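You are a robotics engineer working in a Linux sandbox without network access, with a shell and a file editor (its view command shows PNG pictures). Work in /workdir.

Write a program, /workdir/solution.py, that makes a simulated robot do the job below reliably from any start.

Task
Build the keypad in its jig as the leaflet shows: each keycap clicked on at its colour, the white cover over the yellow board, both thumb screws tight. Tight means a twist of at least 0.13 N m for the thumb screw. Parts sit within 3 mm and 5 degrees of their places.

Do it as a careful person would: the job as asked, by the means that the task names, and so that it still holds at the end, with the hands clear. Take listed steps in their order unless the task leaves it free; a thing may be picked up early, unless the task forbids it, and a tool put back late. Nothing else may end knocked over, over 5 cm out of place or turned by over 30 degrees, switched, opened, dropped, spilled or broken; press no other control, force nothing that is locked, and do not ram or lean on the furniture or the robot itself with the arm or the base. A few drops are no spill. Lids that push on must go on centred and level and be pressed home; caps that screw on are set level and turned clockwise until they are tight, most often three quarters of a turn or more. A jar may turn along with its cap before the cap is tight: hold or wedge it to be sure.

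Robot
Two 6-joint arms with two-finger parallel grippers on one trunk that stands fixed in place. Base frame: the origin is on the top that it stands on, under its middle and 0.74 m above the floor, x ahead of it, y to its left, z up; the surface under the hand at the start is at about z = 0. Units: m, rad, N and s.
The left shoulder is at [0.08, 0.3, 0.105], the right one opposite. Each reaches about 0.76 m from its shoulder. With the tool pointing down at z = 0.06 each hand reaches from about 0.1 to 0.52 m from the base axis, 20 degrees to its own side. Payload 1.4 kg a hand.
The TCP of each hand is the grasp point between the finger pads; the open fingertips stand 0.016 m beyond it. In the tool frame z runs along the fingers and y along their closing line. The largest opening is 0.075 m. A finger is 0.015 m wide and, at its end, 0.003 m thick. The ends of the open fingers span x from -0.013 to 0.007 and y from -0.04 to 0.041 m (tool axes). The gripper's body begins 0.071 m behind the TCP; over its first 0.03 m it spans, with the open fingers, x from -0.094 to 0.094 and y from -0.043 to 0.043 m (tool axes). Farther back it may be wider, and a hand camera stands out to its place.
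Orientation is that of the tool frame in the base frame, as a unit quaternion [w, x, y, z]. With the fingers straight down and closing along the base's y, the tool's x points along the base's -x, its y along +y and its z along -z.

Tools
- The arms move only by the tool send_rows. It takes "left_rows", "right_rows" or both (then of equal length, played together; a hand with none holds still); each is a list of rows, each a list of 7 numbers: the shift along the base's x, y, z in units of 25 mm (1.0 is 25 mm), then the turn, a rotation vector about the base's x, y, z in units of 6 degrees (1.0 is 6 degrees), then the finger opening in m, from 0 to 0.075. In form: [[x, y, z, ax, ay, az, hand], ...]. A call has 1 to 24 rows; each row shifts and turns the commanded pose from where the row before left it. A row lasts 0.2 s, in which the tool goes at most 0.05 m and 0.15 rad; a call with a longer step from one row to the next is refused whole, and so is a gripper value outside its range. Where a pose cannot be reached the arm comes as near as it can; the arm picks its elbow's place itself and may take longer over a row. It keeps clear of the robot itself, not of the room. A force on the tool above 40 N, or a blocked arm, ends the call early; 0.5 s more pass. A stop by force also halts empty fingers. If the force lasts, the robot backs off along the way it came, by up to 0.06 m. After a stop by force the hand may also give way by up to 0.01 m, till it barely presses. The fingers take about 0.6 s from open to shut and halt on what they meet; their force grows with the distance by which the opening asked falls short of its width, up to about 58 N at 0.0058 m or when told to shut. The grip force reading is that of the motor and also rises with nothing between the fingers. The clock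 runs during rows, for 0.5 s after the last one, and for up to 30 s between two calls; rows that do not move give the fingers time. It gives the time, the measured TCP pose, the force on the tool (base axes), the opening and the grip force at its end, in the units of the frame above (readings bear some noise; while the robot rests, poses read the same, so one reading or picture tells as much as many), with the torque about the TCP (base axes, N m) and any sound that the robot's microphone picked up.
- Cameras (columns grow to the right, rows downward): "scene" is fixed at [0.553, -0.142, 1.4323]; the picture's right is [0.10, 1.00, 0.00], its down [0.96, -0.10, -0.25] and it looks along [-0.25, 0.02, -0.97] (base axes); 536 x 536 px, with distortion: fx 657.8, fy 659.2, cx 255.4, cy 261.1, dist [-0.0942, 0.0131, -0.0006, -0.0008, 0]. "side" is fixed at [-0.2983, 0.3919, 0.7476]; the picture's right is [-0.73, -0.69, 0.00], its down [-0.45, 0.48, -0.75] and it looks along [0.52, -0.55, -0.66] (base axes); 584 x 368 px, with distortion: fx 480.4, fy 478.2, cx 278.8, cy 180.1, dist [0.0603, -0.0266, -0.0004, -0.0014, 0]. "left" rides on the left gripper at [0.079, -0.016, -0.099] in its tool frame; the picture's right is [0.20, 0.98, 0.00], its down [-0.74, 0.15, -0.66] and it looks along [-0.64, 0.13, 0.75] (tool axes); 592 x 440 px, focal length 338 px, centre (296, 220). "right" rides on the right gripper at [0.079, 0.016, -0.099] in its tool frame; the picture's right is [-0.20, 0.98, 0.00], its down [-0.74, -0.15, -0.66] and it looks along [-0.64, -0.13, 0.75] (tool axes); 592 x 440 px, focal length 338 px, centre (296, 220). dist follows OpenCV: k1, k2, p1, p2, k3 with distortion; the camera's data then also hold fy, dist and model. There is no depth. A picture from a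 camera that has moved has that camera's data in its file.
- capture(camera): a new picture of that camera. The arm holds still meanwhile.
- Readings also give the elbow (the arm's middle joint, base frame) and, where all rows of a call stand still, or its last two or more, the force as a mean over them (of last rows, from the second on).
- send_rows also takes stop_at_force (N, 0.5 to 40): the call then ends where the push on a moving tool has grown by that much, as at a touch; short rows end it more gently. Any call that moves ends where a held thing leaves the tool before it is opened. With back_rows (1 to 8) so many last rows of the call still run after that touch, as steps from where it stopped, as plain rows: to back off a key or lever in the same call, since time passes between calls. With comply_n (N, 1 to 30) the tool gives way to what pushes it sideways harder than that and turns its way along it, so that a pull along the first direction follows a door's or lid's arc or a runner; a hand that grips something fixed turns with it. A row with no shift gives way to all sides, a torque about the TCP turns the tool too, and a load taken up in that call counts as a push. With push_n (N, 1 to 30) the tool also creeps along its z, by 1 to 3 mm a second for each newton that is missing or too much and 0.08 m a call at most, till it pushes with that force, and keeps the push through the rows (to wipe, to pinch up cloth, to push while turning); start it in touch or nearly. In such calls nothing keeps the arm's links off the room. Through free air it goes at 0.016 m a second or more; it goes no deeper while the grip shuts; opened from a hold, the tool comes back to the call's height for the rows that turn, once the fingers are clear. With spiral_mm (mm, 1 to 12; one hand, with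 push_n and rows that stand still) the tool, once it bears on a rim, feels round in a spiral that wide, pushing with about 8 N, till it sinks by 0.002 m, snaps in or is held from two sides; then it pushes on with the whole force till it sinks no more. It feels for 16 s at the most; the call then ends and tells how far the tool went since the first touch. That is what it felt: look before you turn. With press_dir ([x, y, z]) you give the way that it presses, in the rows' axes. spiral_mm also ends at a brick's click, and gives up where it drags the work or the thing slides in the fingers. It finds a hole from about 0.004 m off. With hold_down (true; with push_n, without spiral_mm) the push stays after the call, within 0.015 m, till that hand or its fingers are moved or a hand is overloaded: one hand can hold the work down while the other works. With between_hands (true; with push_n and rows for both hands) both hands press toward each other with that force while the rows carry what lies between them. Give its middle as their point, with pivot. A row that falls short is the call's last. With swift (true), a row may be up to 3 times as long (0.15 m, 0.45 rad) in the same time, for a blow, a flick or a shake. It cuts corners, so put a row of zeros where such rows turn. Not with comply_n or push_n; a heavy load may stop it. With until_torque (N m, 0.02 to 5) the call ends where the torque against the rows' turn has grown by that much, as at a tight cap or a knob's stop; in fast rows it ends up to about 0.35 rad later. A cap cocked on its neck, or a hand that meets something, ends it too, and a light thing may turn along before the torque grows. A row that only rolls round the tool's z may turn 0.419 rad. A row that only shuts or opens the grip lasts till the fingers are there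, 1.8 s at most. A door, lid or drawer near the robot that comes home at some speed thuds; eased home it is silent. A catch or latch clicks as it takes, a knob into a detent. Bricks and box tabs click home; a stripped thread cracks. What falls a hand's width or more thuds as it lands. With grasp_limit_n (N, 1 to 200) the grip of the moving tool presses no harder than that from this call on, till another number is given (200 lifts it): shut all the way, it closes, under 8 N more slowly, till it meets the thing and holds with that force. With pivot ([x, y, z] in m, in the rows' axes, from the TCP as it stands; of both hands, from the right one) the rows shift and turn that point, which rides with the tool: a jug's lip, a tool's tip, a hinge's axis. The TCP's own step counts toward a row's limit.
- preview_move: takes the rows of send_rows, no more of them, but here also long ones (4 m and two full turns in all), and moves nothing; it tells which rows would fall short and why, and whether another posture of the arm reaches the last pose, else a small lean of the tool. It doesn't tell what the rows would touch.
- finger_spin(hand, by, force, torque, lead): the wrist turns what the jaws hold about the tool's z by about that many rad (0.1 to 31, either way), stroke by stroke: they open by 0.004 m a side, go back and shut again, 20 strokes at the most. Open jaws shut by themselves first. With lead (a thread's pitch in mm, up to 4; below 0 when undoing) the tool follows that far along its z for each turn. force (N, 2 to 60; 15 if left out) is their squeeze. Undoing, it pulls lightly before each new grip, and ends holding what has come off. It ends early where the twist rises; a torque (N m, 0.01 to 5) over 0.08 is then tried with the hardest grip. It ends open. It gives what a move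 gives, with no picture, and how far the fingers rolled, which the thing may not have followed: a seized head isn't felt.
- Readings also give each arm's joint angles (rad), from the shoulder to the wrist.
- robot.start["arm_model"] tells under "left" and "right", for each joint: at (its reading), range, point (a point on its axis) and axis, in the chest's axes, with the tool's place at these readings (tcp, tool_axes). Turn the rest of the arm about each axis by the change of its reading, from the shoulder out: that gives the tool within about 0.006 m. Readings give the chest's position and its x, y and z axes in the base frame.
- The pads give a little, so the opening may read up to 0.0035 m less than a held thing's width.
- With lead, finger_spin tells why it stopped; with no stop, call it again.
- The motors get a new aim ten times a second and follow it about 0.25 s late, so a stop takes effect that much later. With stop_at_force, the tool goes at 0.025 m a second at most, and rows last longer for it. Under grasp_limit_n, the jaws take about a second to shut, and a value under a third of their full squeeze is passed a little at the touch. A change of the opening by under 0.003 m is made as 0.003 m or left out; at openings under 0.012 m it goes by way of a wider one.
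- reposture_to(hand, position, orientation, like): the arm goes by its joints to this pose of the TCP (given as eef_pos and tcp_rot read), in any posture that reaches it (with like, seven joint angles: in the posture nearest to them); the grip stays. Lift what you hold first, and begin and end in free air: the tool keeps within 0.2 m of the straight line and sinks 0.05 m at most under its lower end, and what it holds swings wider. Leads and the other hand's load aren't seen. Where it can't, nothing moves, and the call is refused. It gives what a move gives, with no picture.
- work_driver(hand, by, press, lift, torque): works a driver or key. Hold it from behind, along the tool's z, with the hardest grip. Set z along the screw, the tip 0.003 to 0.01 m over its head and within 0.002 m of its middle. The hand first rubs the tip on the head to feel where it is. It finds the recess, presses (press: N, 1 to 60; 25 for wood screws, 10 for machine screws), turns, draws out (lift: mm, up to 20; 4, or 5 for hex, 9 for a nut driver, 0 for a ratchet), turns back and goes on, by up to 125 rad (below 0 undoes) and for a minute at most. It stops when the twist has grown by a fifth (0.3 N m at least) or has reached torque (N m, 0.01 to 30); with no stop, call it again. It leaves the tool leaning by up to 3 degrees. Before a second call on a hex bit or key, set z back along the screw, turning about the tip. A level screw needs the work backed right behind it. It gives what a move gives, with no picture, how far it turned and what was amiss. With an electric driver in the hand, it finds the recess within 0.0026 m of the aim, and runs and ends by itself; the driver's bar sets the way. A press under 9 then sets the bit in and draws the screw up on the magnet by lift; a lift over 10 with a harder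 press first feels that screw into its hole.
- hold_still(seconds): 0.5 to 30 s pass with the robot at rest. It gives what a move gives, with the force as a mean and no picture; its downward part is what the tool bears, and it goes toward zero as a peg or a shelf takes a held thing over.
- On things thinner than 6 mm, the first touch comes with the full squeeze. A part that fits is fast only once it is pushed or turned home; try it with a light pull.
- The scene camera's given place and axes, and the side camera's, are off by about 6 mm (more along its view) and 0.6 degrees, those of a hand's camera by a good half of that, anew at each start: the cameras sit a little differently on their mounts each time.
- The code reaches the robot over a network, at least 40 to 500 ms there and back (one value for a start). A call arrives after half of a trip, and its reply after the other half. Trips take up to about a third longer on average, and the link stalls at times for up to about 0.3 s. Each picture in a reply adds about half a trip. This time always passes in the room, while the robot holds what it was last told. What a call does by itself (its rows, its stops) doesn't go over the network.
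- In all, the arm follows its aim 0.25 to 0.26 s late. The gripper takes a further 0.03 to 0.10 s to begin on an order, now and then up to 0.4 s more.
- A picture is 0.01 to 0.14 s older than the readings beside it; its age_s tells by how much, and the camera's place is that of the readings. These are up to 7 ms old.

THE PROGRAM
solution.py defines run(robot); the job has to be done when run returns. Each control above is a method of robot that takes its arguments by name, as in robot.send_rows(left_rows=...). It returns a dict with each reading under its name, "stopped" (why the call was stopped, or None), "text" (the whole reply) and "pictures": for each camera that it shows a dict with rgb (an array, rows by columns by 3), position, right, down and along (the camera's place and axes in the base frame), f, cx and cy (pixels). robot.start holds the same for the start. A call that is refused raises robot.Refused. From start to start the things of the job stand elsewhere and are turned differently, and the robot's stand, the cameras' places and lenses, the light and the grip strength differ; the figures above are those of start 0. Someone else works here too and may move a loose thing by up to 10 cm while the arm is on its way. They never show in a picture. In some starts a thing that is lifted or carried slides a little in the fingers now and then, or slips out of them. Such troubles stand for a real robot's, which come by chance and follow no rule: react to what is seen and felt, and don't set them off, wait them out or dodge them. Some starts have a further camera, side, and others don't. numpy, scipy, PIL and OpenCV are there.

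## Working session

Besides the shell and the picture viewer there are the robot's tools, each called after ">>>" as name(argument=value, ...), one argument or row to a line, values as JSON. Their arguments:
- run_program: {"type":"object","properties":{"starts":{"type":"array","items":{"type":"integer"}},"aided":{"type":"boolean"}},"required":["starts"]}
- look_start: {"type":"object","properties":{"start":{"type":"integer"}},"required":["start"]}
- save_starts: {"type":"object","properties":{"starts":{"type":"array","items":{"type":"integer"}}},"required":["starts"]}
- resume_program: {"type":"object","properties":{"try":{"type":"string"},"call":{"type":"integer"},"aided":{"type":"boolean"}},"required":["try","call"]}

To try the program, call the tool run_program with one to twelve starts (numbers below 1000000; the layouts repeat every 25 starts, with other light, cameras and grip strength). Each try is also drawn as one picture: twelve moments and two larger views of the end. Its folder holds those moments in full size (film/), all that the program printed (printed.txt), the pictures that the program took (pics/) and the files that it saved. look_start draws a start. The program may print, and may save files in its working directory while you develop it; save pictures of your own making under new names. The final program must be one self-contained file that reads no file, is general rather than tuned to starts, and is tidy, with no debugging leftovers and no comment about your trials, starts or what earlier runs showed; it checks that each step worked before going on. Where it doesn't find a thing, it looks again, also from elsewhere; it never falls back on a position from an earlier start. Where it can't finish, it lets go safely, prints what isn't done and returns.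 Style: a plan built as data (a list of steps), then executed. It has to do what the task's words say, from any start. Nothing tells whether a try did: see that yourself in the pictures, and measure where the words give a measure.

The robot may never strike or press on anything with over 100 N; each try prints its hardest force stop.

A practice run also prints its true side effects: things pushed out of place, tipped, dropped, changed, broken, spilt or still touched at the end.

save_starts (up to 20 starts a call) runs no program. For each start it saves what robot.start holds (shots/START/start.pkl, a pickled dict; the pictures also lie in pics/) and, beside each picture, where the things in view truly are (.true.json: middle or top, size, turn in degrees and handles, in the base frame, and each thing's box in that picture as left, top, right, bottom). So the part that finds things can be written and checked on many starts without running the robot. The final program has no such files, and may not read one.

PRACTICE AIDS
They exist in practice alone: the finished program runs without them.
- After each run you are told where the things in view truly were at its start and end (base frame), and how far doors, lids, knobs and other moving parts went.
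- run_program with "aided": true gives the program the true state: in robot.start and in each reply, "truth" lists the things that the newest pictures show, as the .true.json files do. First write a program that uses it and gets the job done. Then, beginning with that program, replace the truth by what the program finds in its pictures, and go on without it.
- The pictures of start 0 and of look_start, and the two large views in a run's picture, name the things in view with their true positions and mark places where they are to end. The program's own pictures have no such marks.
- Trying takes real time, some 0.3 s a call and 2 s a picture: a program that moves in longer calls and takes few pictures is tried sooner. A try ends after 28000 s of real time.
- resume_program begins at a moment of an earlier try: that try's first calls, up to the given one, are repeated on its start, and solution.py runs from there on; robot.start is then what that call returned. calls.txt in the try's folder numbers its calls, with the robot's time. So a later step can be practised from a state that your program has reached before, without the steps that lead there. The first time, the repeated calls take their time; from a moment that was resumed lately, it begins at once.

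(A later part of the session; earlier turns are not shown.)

>>> run_program(
  starts=[150,156,157,161,162,164,165,169,101,143],
  aided=true,
)

```text
start 150: the program ran to its end; ended at 1228 s after 503 calls; force stops 0; side effects: none; picture: runs/035_start150/film.png
truly, at the start (base frame, m): grey keypad case middle [0.152, -0.003, 0.016], turned 98.0 degrees; yellow keypad board middle [0.274, 0.174, 0.019], turned -94.0 degrees; white keypad cover middle [0.471, 0.225, 0.011], turned 29.0 degrees; red keycap middle [0.161, -0.446, 0.008], turned -144.0 degrees; red keycap middle [0.241, -0.195, 0.008], turned -109.0 degrees; green keycap middle [0.301, -0.306, 0.008], turned -171.0 degrees; green keycap middle [0.229, -0.357, 0.008], turned -108.0 degrees; blue keycap middle [0.228, -0.473, 0.008], turned 93.0 degrees; blue keycap middle [0.336, -0.391, 0.008], turned -92.0 degrees; orange keycap middle [0.237, -0.293, 0.008], turned 78.0 degrees; orange keycap middle [0.275, -0.534, 0.008], turned 47.0 degrees; black keycap middle [0.239, -0.396, 0.008], turned 169.0 degrees; black keycap middle [0.201, -0.437, 0.008], turned 121.0 degrees; thumb screw middle [0.412, -0.399, 0.017], turned -105.0 degrees; thumb screw middle [0.401, -0.441, 0.017], turned -105.0 degrees; board rest middle [0.274, 0.174, 0.007], turned -94.0 degrees
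truly, at the end (base frame, m): grey keypad case middle [0.334, -0.136, 0.024], turned -90.0 degrees; yellow keypad board middle [0.335, -0.13, 0.032], turned -90.0 degrees; white keypad cover middle [0.334, -0.13, 0.031], turned -90.0 degrees; red keycap middle [0.347, -0.056, 0.04], turned -128.0 degrees; red keycap middle [0.322, -0.056, 0.04], turned -39.0 degrees; green keycap middle [0.322, -0.088, 0.04], turned -96.0 degrees; green keycap middle [0.347, -0.088, 0.04], turned -33.0 degrees; blue keycap middle [0.347, -0.12, 0.04], turned 153.0 degrees; blue keycap middle [0.322, -0.12, 0.04], turned 13.0 degrees; orange keycap middle [0.322, -0.152, 0.04], turned 92.0 degrees; orange keycap middle [0.347, -0.152, 0.04], turned 107.0 degrees; black keycap middle [0.322, -0.184, 0.04], turned -71.0 degrees; black keycap middle [0.347, -0.184, 0.04], turned 137.0 degrees; thumb screw middle [0.334, -0.024, 0.046], turned -55.0 degrees; thumb screw middle [0.335, -0.236, 0.046], turned -109.0 degrees; screw block middle [0.408, -0.419, 0.007], turned -106.0 degrees
Trouble: the red keycap is not where it was
calls 503 cpu 72 MB 187

start 156: the program ran to its end; ended at 1033 s after 438 calls; force stops 0; side effects: none; picture: runs/035_start156/film.png
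truly, at the start (base frame, m): grey keypad case middle [0.218, -0.049, 0.016], turned -103.0 degrees; yellow keypad board middle [0.222, 0.197, 0.019], turned -85.0 degrees; white keypad cover middle [0.423, 0.061, 0.011], turned -95.0 degrees; red keycap middle [0.12, -0.457, 0.008], turned -107.0 degrees; red keycap middle [0.44, -0.254, 0.008], turned 13.0 degrees; green keycap middle [0.155, -0.236, 0.008], turned -52.0 degrees; green keycap middle [0.256, -0.409, 0.008], turned -53.0 degrees; blue keycap middle [0.339, -0.435, 0.008], turned 43.0 degrees; blue keycap middle [0.123, -0.388, 0.008], turned -151.0 degrees; orange keycap middle [0.26, -0.269, 0.008], turned -102.0 degrees; orange keycap middle [0.317, -0.528, 0.008], turned -8.0 degrees; black keycap middle [0.308, -0.387, 0.008], turned -161.0 degrees; black keycap middle [0.179, -0.48, 0.008], turned -119.0 degrees; thumb screw middle [0.385, -0.378, 0.017], turned -90.0 degrees; thumb screw middle [0.354, -0.318, 0.013], turned 124.0 degrees; board rest middle [0.222, 0.197, 0.007], turned -85.0 degrees
truly, at the end (base frame, m): grey keypad case middle [0.335, -0.137, 0.024], turned -90.0 degrees; yellow keypad board middle [0.335, -0.131, 0.032], turned -90.0 degrees; white keypad cover middle [0.335, -0.131, 0.031], turned -90.0 degrees; red keycap middle [0.347, -0.057, 0.04], turned -2.0 degrees; red keycap middle [0.322, -0.057, 0.04], turned 104.0 degrees; green keycap middle [0.322, -0.089, 0.04], turned 68.0 degrees; green keycap middle [0.347, -0.089, 0.04], turned -8.0 degrees; blue keycap middle [0.322, -0.121, 0.04], turned 163.0 degrees; blue keycap middle [0.347, -0.121, 0.04], turned -135.0 degrees; orange keycap middle [0.322, -0.153, 0.04], turned -28.0 degrees; orange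 keycap middle [0.347, -0.153, 0.04], turned 53.0 degrees; black keycap middle [0.322, -0.185, 0.04], turned -55.0 degrees; black keycap middle [0.347, -0.185, 0.04], turned -104.0 degrees; thumb screw middle [0.335, -0.237, 0.046], turned -85.0 degrees; thumb screw middle [0.334, -0.025, 0.046], turned 104.0 degrees; board rest middle [0.222, 0.197, 0.007], turned -85.0 degrees
calls 438 cpu 70 MB 193

start 157: the program ran to its end; ended at 976 s after 453 calls; force stops 0; side effects: none; picture: runs/035_start157/film.png
truly, at the start (base frame, m): grey keypad case middle [0.229, -0.064, 0.016], turned -94.0 degrees; yellow keypad board middle [0.263, 0.179, 0.019], turned -89.0 degrees; white keypad cover middle [0.433, 0.257, 0.011], turned 52.0 degrees; red keycap middle [0.054, -0.477, 0.008], turned 81.0 degrees; red keycap middle [0.414, -0.245, 0.008], turned 31.0 degrees; green keycap middle [0.206, -0.257, 0.008], turned -26.0 degrees; blue keycap middle [0.206, -0.491, 0.008], turned 4.0 degrees; blue keycap middle [0.175, -0.43, 0.008], turned 54.0 degrees; orange keycap middle [0.384, -0.305, 0.008], turned -124.0 degrees; orange keycap middle [0.359, -0.64, 0.008], turned -78.0 degrees; black keycap middle [0.284, -0.364, 0.008], turned 113.0 degrees; black keycap middle [0.257, -0.513, 0.008], turned -52.0 degrees; thumb screw middle [0.387, -0.411, 0.017], turned -96.0 degrees; thumb screw middle [0.382, -0.455, 0.017], turned -96.0 degrees; screw block middle [0.385, -0.433, 0.007], turned -96.0 degrees; board rest middle [0.263, 0.179, 0.007], turned -89.0 degrees
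truly, at the end (base frame, m): grey keypad case middle [0.335, -0.136, 0.024], turned -90.0 degrees; yellow keypad board middle [0.335, -0.13, 0.032], turned -90.0 degrees; white keypad cover middle [0.334, -0.13, 0.031], turned -90.0 degrees; red keycap middle [0.347, -0.056, 0.04], turned 170.0 degrees; red keycap middle [0.322, -0.056, 0.04], turned -90.0 degrees; green keycap middle [0.322, -0.088, 0.04], turned 95.0 degrees; green keycap middle [0.347, -0.088, 0.04], turned 120.0 degrees; blue keycap middle [0.348, -0.12, 0.04], turned 78.0 degrees; blue keycap middle [0.323, -0.12, 0.04], turned 84.0 degrees; orange keycap middle [0.323, -0.152, 0.04], turned -34.0 degrees; orange keycap middle [0.348, -0.152, 0.04], turned -79.0 degrees; black keycap middle [0.323, -0.184, 0.04], turned -143.0 degrees; black keycap middle [0.348, -0.184, 0.04], turned -53.0 degrees; thumb screw middle [0.334, -0.024, 0.046], turned -91.0 degrees; thumb screw middle [0.336, -0.236, 0.046], turned -90.0 degrees; screw block middle [0.387, -0.433, 0.007], turned -97.0 degrees
calls 453 cpu 65 MB 189

start 161: the program ran to its end; ended at 976 s after 460 calls; force stops 0; side effects: none; picture: runs/035_start161/film.png
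truly, at the start (base frame, m): grey keypad case middle [0.124, 0.008, 0.016], turned -97.0 degrees; yellow keypad board middle [0.191, 0.41, 0.019], turned -56.0 degrees; white keypad cover middle [0.439, 0.526, 0.011], turned -27.0 degrees; red keycap middle [0.266, -0.169, 0.008], turned 116.0 degrees; red keycap middle [0.334, -0.115, 0.008], turned 42.0 degrees; green keycap middle [0.343, -0.076, 0.008], turned -63.0 degrees; green keycap middle [0.229, -0.161, 0.008], turned -109.0 degrees; blue keycap middle [0.251, -0.26, 0.008], turned 144.0 degrees; blue keycap middle [0.199, -0.235, 0.008], turned -148.0 degrees; orange keycap middle [0.267, -0.053, 0.008], turned 126.0 degrees; orange keycap middle [0.292, -0.284, 0.008], turned -118.0 degrees; black keycap middle [0.235, -0.098, 0.008], turned -90.0 degrees; black keycap middle [0.325, -0.221, 0.008], turned -66.0 degrees; thumb screw middle [0.404, -0.105, 0.017], turned -93.0 degrees; thumb screw middle [0.41, -0.203, 0.013], turned 79.0 degrees; leaflet middle [0.507, 0.202, 0.133], turned -88.0 degrees
truly, at the end (base frame, m): grey keypad case middle [0.335, 0.113, 0.024], turned -90.0 degrees; yellow keypad board middle [0.335, 0.119, 0.032], turned -90.0 degrees; white keypad cover middle [0.335, 0.119, 0.031], turned -90.0 degrees; red keycap middle [0.347, 0.193, 0.04], turned 175.0 degrees; red keycap middle [0.322, 0.193, 0.04], turned 118.0 degrees; green keycap middle [0.322, 0.161, 0.04], turned -152.0 degrees; green keycap middle [0.347, 0.161, 0.04], turned -34.0 degrees; blue keycap middle [0.348, 0.129, 0.04], turned -156.0 degrees; blue keycap middle [0.323, 0.129, 0.04], turned 123.0 degrees; orange keycap middle [0.323, 0.097, 0.04], turned 142.0 degrees; orange keycap middle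 [0.348, 0.097, 0.04], turned -118.0 degrees; black keycap middle [0.323, 0.065, 0.04], turned -150.0 degrees; black keycap middle [0.348, 0.065, 0.04], turned -80.0 degrees; thumb screw middle [0.334, 0.225, 0.046], turned -88.0 degrees; thumb screw middle [0.335, 0.013, 0.046], turned 154.0 degrees; board rest middle [0.191, 0.41, 0.007], turned -56.0 degrees
calls 460 cpu 72 MB 190

start 162: the program ran to its end; ended at 1079 s after 514 calls; force stops 0; side effects: none; picture: runs/035_start162/film.png
truly, at the start (base frame, m): grey keypad case middle [0.227, 0.194, 0.016], turned -91.0 degrees; yellow keypad board middle [0.202, 0.43, 0.019], turned -126.0 degrees; white keypad cover middle [0.391, 0.376, 0.011], turned -63.0 degrees; red keycap middle [0.24, -0.069, 0.008], turned 36.0 degrees; red keycap middle [0.306, 0.012, 0.008], turned 92.0 degrees; green keycap middle [0.142, 0.074, 0.008], turned -67.0 degrees; green keycap middle [0.426, -0.13, 0.008], turned -85.0 degrees; blue keycap middle [0.299, -0.179, 0.008], turned -37.0 degrees; blue keycap middle [0.111, -0.05, 0.008], turned 33.0 degrees; orange keycap middle [0.46, -0.019, 0.008], turned 90.0 degrees; orange keycap middle [0.227, -0.175, 0.008], turned 94.0 degrees; black keycap middle [0.396, 0.051, 0.008], turned -24.0 degrees; black keycap middle [0.483, -0.149, 0.008], turned -53.0 degrees; thumb screw middle [0.434, 0.031, 0.013], turned -151.0 degrees; thumb screw middle [0.512, -0.099, 0.013], turned -163.0 degrees; leaflet middle [0.59, 0.192, 0.133], turned -90.0 degrees
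truly, at the end (base frame, m): grey keypad case middle [0.334, 0.163, 0.024], turned -90.0 degrees; yellow keypad board middle [0.335, 0.17, 0.032], turned -90.0 degrees; white keypad cover middle [0.335, 0.169, 0.031], turned -90.0 degrees; red keycap middle [0.347, 0.244, 0.04], turned 81.0 degrees; red keycap middle [0.322, 0.244, 0.04], turned 167.0 degrees; green keycap middle [0.322, 0.212, 0.04], turned -67.0 degrees; green keycap middle [0.347, 0.212, 0.04], turned 4.0 degrees; blue keycap middle [0.347, 0.18, 0.04], turned 68.0 degrees; blue keycap middle [0.322, 0.18, 0.04], turned 48.0 degrees; orange keycap middle [0.322, 0.148, 0.04], turned 148.0 degrees; orange keycap middle [0.347, 0.148, 0.04], turned 169.0 degrees; black keycap middle [0.322, 0.116, 0.04], turned -99.0 degrees; black keycap middle [0.347, 0.116, 0.04], turned -69.0 degrees; thumb screw middle [0.335, 0.276, 0.046], turned -71.0 degrees; thumb screw middle [0.334, 0.064, 0.046], turned 152.0 degrees; board rest middle [0.202, 0.43, 0.007], turned -126.0 degrees
calls 514 cpu 88 MB 176

start 164: the program ran to its end; ended at 1106 s after 548 calls; force stops 0; side effects: none; picture: runs/035_start164/film.png
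truly, at the start (base frame, m): grey keypad case middle [0.207, 0.153, 0.016], turned 85.0 degrees; yellow keypad board middle [0.27, 0.486, 0.019], turned -90.0 degrees; white keypad cover middle [0.469, 0.529, 0.011], turned 82.0 degrees; red keycap middle [0.124, -0.156, 0.008], turned 64.0 degrees; red keycap middle [0.262, -0.026, 0.008], turned 68.0 degrees; green keycap middle [0.11, 0.049, 0.008], turned -174.0 degrees; green keycap middle [0.415, -0.089, 0.008], turned -5.0 degrees; blue keycap middle [0.369, -0.192, 0.008], turned -87.0 degrees; blue keycap middle [0.191, -0.13, 0.008], turned -68.0 degrees; orange keycap middle [0.376, -0.077, 0.008], turned -85.0 degrees; orange keycap middle [0.258, -0.305, 0.008], turned 69.0 degrees; black keycap middle [0.3, -0.067, 0.008], turned -68.0 degrees; black keycap middle [0.206, -0.016, 0.008], turned -135.0 degrees; thumb screw middle [0.379, -0.129, 0.013], turned 46.0 degrees; thumb screw middle [0.438, -0.003, 0.017], turned -62.0 degrees; leaflet middle [0.597, 0.16, 0.133], turned -87.0 degrees
truly, at the end (base frame, m): grey keypad case middle [0.334, 0.163, 0.024], turned -90.0 degrees; yellow keypad board middle [0.334, 0.17, 0.032], turned -90.0 degrees; white keypad cover middle [0.334, 0.17, 0.031], turned -90.0 degrees; red keycap middle [0.347, 0.244, 0.04], turned 19.0 degrees; red keycap middle [0.322, 0.244, 0.04], turned 127.0 degrees; green keycap middle [0.322, 0.212, 0.04], turned -144.0 degrees; green keycap middle [0.347, 0.212, 0.04], turned 40.0 degrees; blue keycap middle [0.347, 0.18, 0.04], turned -63.0 degrees; blue keycap middle [0.322, 0.18, 0.04], turned -141.0 degrees; orange keycap middle [0.322, 0.148, 0.04], turned 155.0 degrees; orange keycap middle [0.347, 0.148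, 0.04], turned -171.0 degrees; black keycap middle [0.347, 0.116, 0.04], turned -173.0 degrees; black keycap middle [0.322, 0.116, 0.04], turned -136.0 degrees; thumb screw middle [0.334, 0.064, 0.046], turned 41.0 degrees; thumb screw middle [0.334, 0.276, 0.046], turned 28.0 degrees; board rest middle [0.27, 0.486, 0.007], turned -90.0 degrees
Trouble: the blue keycap slipped out of the fingers
calls 548 cpu 87 MB 180

start 165: the program ran to its end; ended at 1332 s after 527 calls; force stops 0; side effects: none; picture: runs/035_start165/film.png
truly, at the start (base frame, m): grey keypad case middle [0.114, 0.08, 0.016], turned 100.0 degrees; yellow keypad board middle [0.281, 0.322, 0.019], turned -117.0 degrees; white keypad cover middle [0.408, 0.397, 0.011], turned -88.0 degrees; red keycap middle [0.25, -0.233, 0.008], turned -161.0 degrees; red keycap middle [0.221, 0.032, 0.008], turned -153.0 degrees; green keycap middle [0.257, 0.111, 0.008], turned -40.0 degrees; green keycap middle [0.417, -0.154, 0.008], turned 150.0 degrees; blue keycap middle [0.501, -0.225, 0.008], turned -7.0 degrees; blue keycap middle [0.064, -0.138, 0.008], turned -12.0 degrees; orange keycap middle [0.405, -0.052, 0.008], turned -70.0 degrees; orange keycap middle [0.173, -0.183, 0.008], turned -164.0 degrees; black keycap middle [0.182, -0.129, 0.008], turned 165.0 degrees; black keycap middle [0.232, -0.136, 0.008], turned -115.0 degrees; thumb screw middle [0.474, -0.049, 0.017], turned -106.0 degrees; thumb screw middle [0.462, -0.092, 0.017], turned -106.0 degrees; board rest middle [0.281, 0.322, 0.007], turned -117.0 degrees
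truly, at the end (base frame, m): grey keypad case middle [0.335, 0.113, 0.024], turned -90.0 degrees; yellow keypad board middle [0.335, 0.12, 0.032], turned -90.0 degrees; white keypad cover middle [0.335, 0.12, 0.031], turned -90.0 degrees; red keycap middle [0.348, 0.194, 0.04], turned -40.0 degrees; red keycap middle [0.323, 0.194, 0.04], turned -93.0 degrees; green keycap middle [0.323, 0.162, 0.04], turned -69.0 degrees; green keycap middle [0.348, 0.162, 0.04], turned -106.0 degrees; blue keycap middle [0.347, 0.13, 0.04], turned -7.0 degrees; blue keycap middle [0.322, 0.13, 0.04], turned -74.0 degrees; orange keycap middle [0.322, 0.098, 0.04], turned -26.0 degrees; orange keycap middle [0.347, 0.098, 0.04], turned -135.0 degrees; black keycap middle [0.347, 0.066, 0.04], turned 59.0 degrees; black keycap middle [0.322, 0.066, 0.04], turned 124.0 degrees; thumb screw middle [0.335, 0.226, 0.046], turned -109.0 degrees; thumb screw middle [0.334, 0.014, 0.046], turned 9.0 degrees; board rest middle [0.281, 0.322, 0.007], turned -117.0 degrees
Trouble: the left arm does not get down to the red keycap
calls 527 cpu 87 MB 204

start 169: the program ran to its end; ended at 1105 s after 539 calls; force stops 0; side effects: none; picture: runs/035_start169/film.png
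truly, at the start (base frame, m): grey keypad case middle [0.188, 0.198, 0.016], turned -88.0 degrees; yellow keypad board middle [0.219, 0.502, 0.019], turned -102.0 degrees; white keypad cover middle [0.396, 0.574, 0.011], turned -115.0 degrees; red keycap middle [0.33, -0.206, 0.008], turned -75.0 degrees; red keycap middle [0.253, 0.073, 0.008], turned -162.0 degrees; green keycap middle [0.147, 0.016, 0.008], turned -63.0 degrees; green keycap middle [0.233, -0.141, 0.008], turned -60.0 degrees; blue keycap middle [0.294, -0.303, 0.008], turned 110.0 degrees; blue keycap middle [0.115, -0.09, 0.008], turned 63.0 degrees; orange keycap middle [0.302, -0.024, 0.008], turned -60.0 degrees; orange keycap middle [0.311, -0.102, 0.008], turned -89.0 degrees; black keycap middle [0.251, -0.087, 0.008], turned -101.0 degrees; black keycap middle [0.479, -0.097, 0.008], turned 30.0 degrees; thumb screw middle [0.407, -0.058, 0.017], turned -100.0 degrees; thumb screw middle [0.472, -0.014, 0.013], turned 74.0 degrees; leaflet middle [0.603, 0.233, 0.133], turned -95.0 degrees
truly, at the end (base frame, m): grey keypad case middle [0.334, 0.163, 0.024], turned -90.0 degrees; yellow keypad board middle [0.335, 0.169, 0.032], turned -90.0 degrees; white keypad cover middle [0.334, 0.169, 0.031], turned -90.0 degrees; red keycap middle [0.347, 0.243, 0.04], turned 15.0 degrees; red keycap middle [0.322, 0.243, 0.04], turned -133.0 degrees; green keycap middle [0.322, 0.211, 0.04], turned -33.0 degrees; green keycap middle [0.347, 0.211, 0.04], turned -89.0 degrees; blue keycap middle [0.347, 0.179, 0.04], turned -114.0 degrees; blue keycap middle [0.322, 0.179, 0.04], turned 169.0 degrees; orange keycap middle [0.322, 0.147, 0.04], turned -74.0 degrees; orange keycap middle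 [0.347, 0.147, 0.04], turned 92.0 degrees; black keycap middle [0.322, 0.115, 0.04], turned -160.0 degrees; black keycap middle [0.347, 0.115, 0.04], turned 90.0 degrees; thumb screw middle [0.334, 0.064, 0.046], turned -121.0 degrees; thumb screw middle [0.334, 0.276, 0.046], turned -103.0 degrees; board rest middle [0.219, 0.502, 0.007], turned -102.0 degrees
calls 539 cpu 81 MB 185

start 101: the program ran to its end; ended at 1724 s after 989 calls; force stops 0; side effects: none; picture: runs/035_start101/film.png
truly, at the start (base frame, m): grey keypad case middle [0.096, 0.142, 0.016], turned -154.0 degrees; yellow keypad board middle [0.237, 0.353, 0.019], turned -96.0 degrees; white keypad cover middle [0.366, 0.164, 0.011], turned 89.0 degrees; red keycap middle [0.237, -0.413, 0.008], turned -39.0 degrees; red keycap middle [0.35, -0.168, 0.008], turned -66.0 degrees; green keycap middle [0.22, -0.193, 0.008], turned -58.0 degrees; green keycap middle [0.317, -0.237, 0.008], turned -55.0 degrees; blue keycap middle [0.246, -0.458, 0.008], turned 159.0 degrees; blue keycap middle [0.307, -0.297, 0.008], turned -118.0 degrees; orange keycap middle [0.154, -0.21, 0.008], turned -78.0 degrees; orange keycap middle [0.221, -0.498, 0.008], turned 34.0 degrees; black keycap middle [0.135, -0.31, 0.008], turned -139.0 degrees; black keycap middle [0.355, -0.408, 0.008], turned 46.0 degrees; thumb screw middle [0.191, -0.095, 0.013], turned -2.0 degrees; thumb screw middle [0.44, -0.285, 0.017], turned -70.0 degrees; screw block middle [0.432, -0.265, 0.007], turned -70.0 degrees
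truly, at the end (base frame, m): grey keypad case middle [0.285, 0.013, 0.024], turned -90.0 degrees; yellow keypad board middle [0.285, 0.019, 0.032], turned -90.0 degrees; white keypad cover middle [0.284, 0.02, 0.031], turned -90.0 degrees; red keycap middle [0.297, 0.093, 0.04], turned 6.0 degrees; red keycap middle [0.272, 0.093, 0.04], turned 68.0 degrees; green keycap middle [0.272, 0.061, 0.04], turned -133.0 degrees; green keycap middle [0.297, 0.061, 0.04], turned -69.0 degrees; blue keycap middle [0.298, 0.029, 0.04], turned -162.0 degrees; blue keycap middle [0.273, 0.029, 0.04], turned -27.0 degrees; orange keycap middle [0.273, -0.003, 0.04], turned 28.0 degrees; orange keycap middle [0.298, -0.003, 0.04], turned 33.0 degrees; black keycap middle [0.273, -0.035, 0.04], turned -156.0 degrees; black keycap middle [0.298, -0.035, 0.04], turned 46.0 degrees; thumb screw middle [0.285, 0.125, 0.046], turned 11.0 degrees; thumb screw middle [0.285, -0.087, 0.046], turned -57.0 degrees; board rest middle [0.237, 0.353, 0.007], turned -96.0 degrees
m has no clear way
Trouble: the left arm has no clear way
Trouble: the left arm has no clear way
Trouble: the left arm has no clear way
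Trouble: the left arm has no clear way
Trouble: the left arm has no clear way
Trouble: the left arm does not get down to the case
Trouble: the left arm has no clear way
Trouble: the left arm has no clear way
Trouble: the left arm does not get down to the case
Trouble: the left arm has no clear way
Trouble: the left arm has no clear way
Trouble: the left arm has no clear way
Trouble: the left arm has no clear way
Trouble: the left arm has no clear way
Trouble: the left arm has no clear way
Trouble: the left arm has no clear way
Trouble: the left arm has no clear way
Trouble: the left arm has no clear way
Trouble: the left arm has no clear way
Trouble: the left arm stopped: stopped in row 1 (left hand): the arm was blocked (hand on the robot's body); the commanded pose is now the measured one
Trouble: the case slipped out of the fingers
Trouble: the blue keycap slipped out of the fingers
Trouble: the right arm has no clear way
Trouble: the right arm has no clear way
Trouble: the right arm has no clear way
Trouble: the right arm has no clear way
Trouble: the right arm has no clear way
Trouble: the right arm has no clear way
Trouble: the right arm has no clear way
Trouble: the right arm has no clear way
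Trouble: the right arm has no clear way
Trouble: the right arm has no clear way
Trouble: the right arm has no clear way
Trouble: the right arm has no clear way
Trouble: the right arm has no clear way
Trouble: the right arm has no clear way
Trouble: the right arm has no clear way
Trouble: the right arm has no clear way
Trouble: the right arm has no clear way
Trouble: the right arm has no clear way
Trouble: the right arm has no clear way
Trouble: the right arm has no clear way
Trouble: the right arm has no clear way
Trouble: the right arm has no clear way
Trouble: the right arm has no clear way
Trouble: the right arm has no clear way
Trouble: the right arm has no clear way
Trouble: the right arm has no clear way
Trouble: the right arm has no clear way
Trouble: the right arm has no clear way
Trouble: the right arm has no clear way
Trouble: the right arm has no clear way
Trouble: the right arm has no clear way
Trouble: the right arm has no clear way
Trouble: the right arm has no clear way
Trouble: the right arm has no clear way
Trouble: the right arm has no clear way
Trouble: the right arm has no clear way
calls 989 cpu 259 MB 227

start 143: the program ran to its end; ended at 1237 s after 592 calls; force stops 0; side effects: none; picture: runs/035_start143/film.png
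truly, at the start (base frame, m): grey keypad case middle [0.176, -0.106, 0.016], turned -54.0 degrees; yellow keypad board middle [0.222, 0.172, 0.019], turned -52.0 degrees; white keypad cover middle [0.47, 0.161, 0.011], turned -97.0 degrees; red keycap middle [0.142, -0.417, 0.008], turned -72.0 degrees; red keycap middle [0.357, -0.327, 0.008], turned 118.0 degrees; green keycap middle [0.125, -0.26, 0.008], turned 54.0 degrees; green keycap middle [0.277, -0.441, 0.008], turned -119.0 degrees; blue keycap middle [0.143, -0.489, 0.008], turned -112.0 degrees; blue keycap middle [0.174, -0.302, 0.008], turned 80.0 degrees; orange keycap middle [0.258, -0.307, 0.008], turned -71.0 degrees; orange keycap middle [0.096, -0.466, 0.008], turned -137.0 degrees; black keycap middle [0.308, -0.371, 0.008], turned 113.0 degrees; black keycap middle [0.326, -0.492, 0.008], turned -120.0 degrees; thumb screw middle [0.265, -0.356, 0.013], turned 110.0 degrees; thumb screw middle [0.37, -0.483, 0.013], turned 51.0 degrees; board rest middle [0.222, 0.172, 0.007], turned -52.0 degrees
truly, at the end (base frame, m): grey keypad case middle [0.334, -0.136, 0.024], turned -90.0 degrees; yellow keypad board middle [0.335, -0.13, 0.032], turned -90.0 degrees; white keypad cover middle [0.334, -0.13, 0.031], turned -90.0 degrees; red keycap middle [0.347, -0.056, 0.04], turned 48.0 degrees; red keycap middle [0.322, -0.056, 0.04], turned 119.0 degrees; green keycap middle [0.322, -0.088, 0.04], turned 24.0 degrees; green keycap middle [0.347, -0.088, 0.04], turned -73.0 degrees; blue keycap middle [0.347, -0.12, 0.04], turned -37.0 degrees; blue keycap middle [0.322, -0.12, 0.04], turned -128.0 degrees; orange keycap middle [0.322, -0.152, 0.04], turned 4.0 degrees; orange keycap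 middle [0.347, -0.152, 0.04], turned -46.0 degrees; black keycap middle [0.322, -0.184, 0.04], turned -142.0 degrees; black keycap middle [0.347, -0.184, 0.04], turned -105.0 degrees; thumb screw middle [0.334, -0.024, 0.046], turned -159.0 degrees; thumb screw middle [0.335, -0.236, 0.046], turned 65.0 degrees; screw block middle [0.385, -0.4, 0.007], turned -90.0 degrees
Trouble: the right arm has no clear way
Trouble: the right arm has no clear way
Trouble: the right arm has no clear way
Trouble: the right arm has no clear way
Trouble: the right arm has no clear way
Trouble: the right arm has no clear way
Trouble: the right arm has no clear way
Trouble: the right arm has no clear way
Trouble: the right arm has no clear way
Trouble: the right arm has no clear way
Trouble: the right arm has no clear way
Trouble: the right arm has no clear way
Trouble: the right arm has no clear way
Trouble: the right arm has no clear way
calls 592 cpu 100 MB 179
```

```bash
cd /workdir; cp -r src src_bak_1000; wc -l src/*; ls runs | tail -15
```

```text
   12 src/00_head.py
   87 src/10_geometry.py
   91 src/20_shapes.py
  182 src/30_vision.py
   60 src/40_kinematics.py
  140 src/50_parts.py
  215 src/60_arm.py
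  140 src/70_world.py
  243 src/72_search.py
  285 src/74_planner.py
  476 src/80_job.py
   10 src/90_run.py
 1941 total
034_start117
034_start121
034_start127
034_start128
034_start143
035_start101
035_start143
035_start150
035_start156
035_start157
035_start161
035_start162
035_start164
035_start165
035_start169
```

```bash
cd /workdir; cat src/00_head* src/10_geometry* src/40_kinematics*
```

```text
from collections import Counter
from contextlib import suppress
from dataclasses import dataclass
from functools import lru_cache
from itertools import islice, product

import cv2
import numpy as np
from scipy.linalg import block_diag
from scipy.spatial import ConvexHull
from scipy.spatial.transform import Rotation

# ---------------------------------------------------------------- geometry

MM = 0.001
UP = np.array([0.0, 0.0, 1.0])
norm = np.linalg.norm


def unit(v):
    return v / norm(v, axis=-1, keepdims=True)


def turn(vector):
    return Rotation.from_rotvec(vector).as_matrix()


def turn_of(matrix):
    return Rotation.from_matrix(matrix).as_rotvec()


def pose(position=(0, 0, 0), rotation=None):
    T = np.eye(4)
    T[:3, 3] = position
    if rotation is not None:
        T[:3, :3] = rotation
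    return T


def flat(x, y, yaw=0.0, z=0.0):
    """The pose of something that lies level."""
    return pose((x, y, z), turn(UP * yaw))


def inverse(T):
    return pose(-T[:3, :3].T @ T[:3, 3], T[:3, :3].T)


def apply(T, points):
    return np.asarray(points) @ T[:3, :3].T + T[:3, 3]


def heading(T):
    return np.arctan2(T[1, 0], T[0, 0])


def tilt(T):
    return np.arccos(np.clip(T[2, 2], -1, 1))


def upright(T):
    return T[2, 2] > 0.95


def wrap(angle):
    return (angle + np.pi) % (2 * np.pi) - np.pi


def nudged(T, step):
    """T shifted and turned about its own origin by a six-vector in the parent's axes."""
    return pose(T[:3, 3] + step[:3], turn(step[3:]) @ T[:3, :3])


def difference(A, B):
    """The six-vector that nudges B into A."""
    return np.r_[A[:3, 3] - B[:3, 3], turn_of(A[:3, :3] @ B[:3, :3].T)]


def shifted(T, offset):
    return pose(T[:3, 3] + offset, T[:3, :3])


def doubt(across, up, tilting, turning):
    """The standard deviations of a pose, from mm and degrees."""
    return np.r_[np.array([across, across, up]) * MM, np.radians([tilting, tilting, turning])]


def both(rotation):
    """A rotation that acts on six-vectors."""
    return np.kron(np.eye(2), rotation)


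def lever(offset):
    """What a nudge of a body does at a point of it that lies so far away."""
    matrix = np.eye(6)
    matrix[:3, 3:] = np.cross(offset, np.eye(3))
    return matrix


# ---------------------------------------------------------------- arm kinematics

SIDES = dict(left=1, right=-1)
AXES = np.eye(3)[[2, 1, 1, 1, 0, 2]]
LINKS = np.array([(0.02, 0, 0), (0, 0, 0.264), (-0.06, 0, 0.245), (0, 0, 0.074), (0, 0, 0), (0.044, 0, 0.1663)])
LIMITS = np.array([(-2.58, 2.58), (-1.53, 2.05), (0.5, 3.05), (-1.535, 1.535), (-1.53, 1.53), (-2.059, 2.059)])
FOREARM, KINK = np.hypot(*LINKS[2, ::2]), np.arctan2(*LINKS[2, ::2])
DOWN = np.diag([-1.0, 1.0, -1.0])


def shoulder(side):
    return np.array([0.06, 0.3 * SIDES[side], 0.105])


def link_frames(side, joints, flaws=None):
    """The poses at the six joints and, last, of the tool; each can have a small flaw, in its own axes."""
    frames, T = [], pose(shoulder(side))
    for n, rotation in enumerate(turn(AXES * joints[:, None])):
        frames.append(T if flaws is None else T @ flaws[n])
        T = frames[-1] @ pose(rotation @ LINKS[n], rotation)
    return frames + [T if flaws is None else T @ flaws[6]]


def posture_of(side, T):
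    """Tool poses as swing, radius of the wrist, height of the tool, pitch, sideways lean and roll."""
    x, y, _ = np.moveaxis(T[..., :3, 3] - T[..., :3, :3] @ LINKS[5] - shoulder(side), -1, 0)
    T, radius = np.moveaxis(T, (-2, -1), (0, 1)), np.hypot(x, y)
    out, across = (x * T[0, :3] + y * T[1, :3]) / radius, (x * T[1, :3] - y * T[0, :3]) / radius
    return np.array([np.arctan2(y, x), radius, T[2, 3], np.arctan2(out[2], T[2, 2]) % (2 * np.pi),
                     -np.arcsin(np.clip(across[2], -1, 1)), np.arctan2(across[0], across[1])])


def pose_of(side, posture):
    swing, radius, height, pitch, lean, roll = posture
    rotation = Rotation.from_euler("ZYX", (swing, pitch, lean)).as_matrix() @ turn(UP * roll)
    x, y, _ = shoulder(side) + radius * np.array([np.cos(swing), np.sin(swing), 0]) + rotation @ LINKS[5]
    return pose((x, y, height), rotation)


def joints_for(side, T):
    """The joint angles that put the tool at T; where it is too far, the elbow is past its limit."""
    swing, radius, height, pitch, lean, roll = posture_of(side, T)
    r = radius - LINKS[0, 0] - LINKS[3, 2] * np.sin(pitch)
    z = height - T[..., 2, :3] @ LINKS[5] - shoulder(side)[2] - LINKS[3, 2] * np.cos(pitch)
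    upper = LINKS[1, 2]
    bend = np.arccos(np.clip((r * r + z * z - upper ** 2 - FOREARM ** 2) / (2 * upper * FOREARM), -1, 1))
    lift = np.arctan2(r, z) - np.arctan2(FOREARM * np.sin(bend), upper + FOREARM * np.cos(bend))
    return np.stack([swing, lift, bend - KINK, pitch - lift - bend + KINK, lean, roll], -1)


def distance(a, b):
    """About how far the hand goes between two sets of joint angles."""
    return abs(b - a) @ (0.45, 0.3, 0.3, 0.2, 0.2, 0.15)


def slack(joints):
    """How far the joints are from their nearest limit, in rad."""
    return np.minimum(joints - LIMITS[:, 0], LIMITS[:, 1] - joints).min(-1)
```

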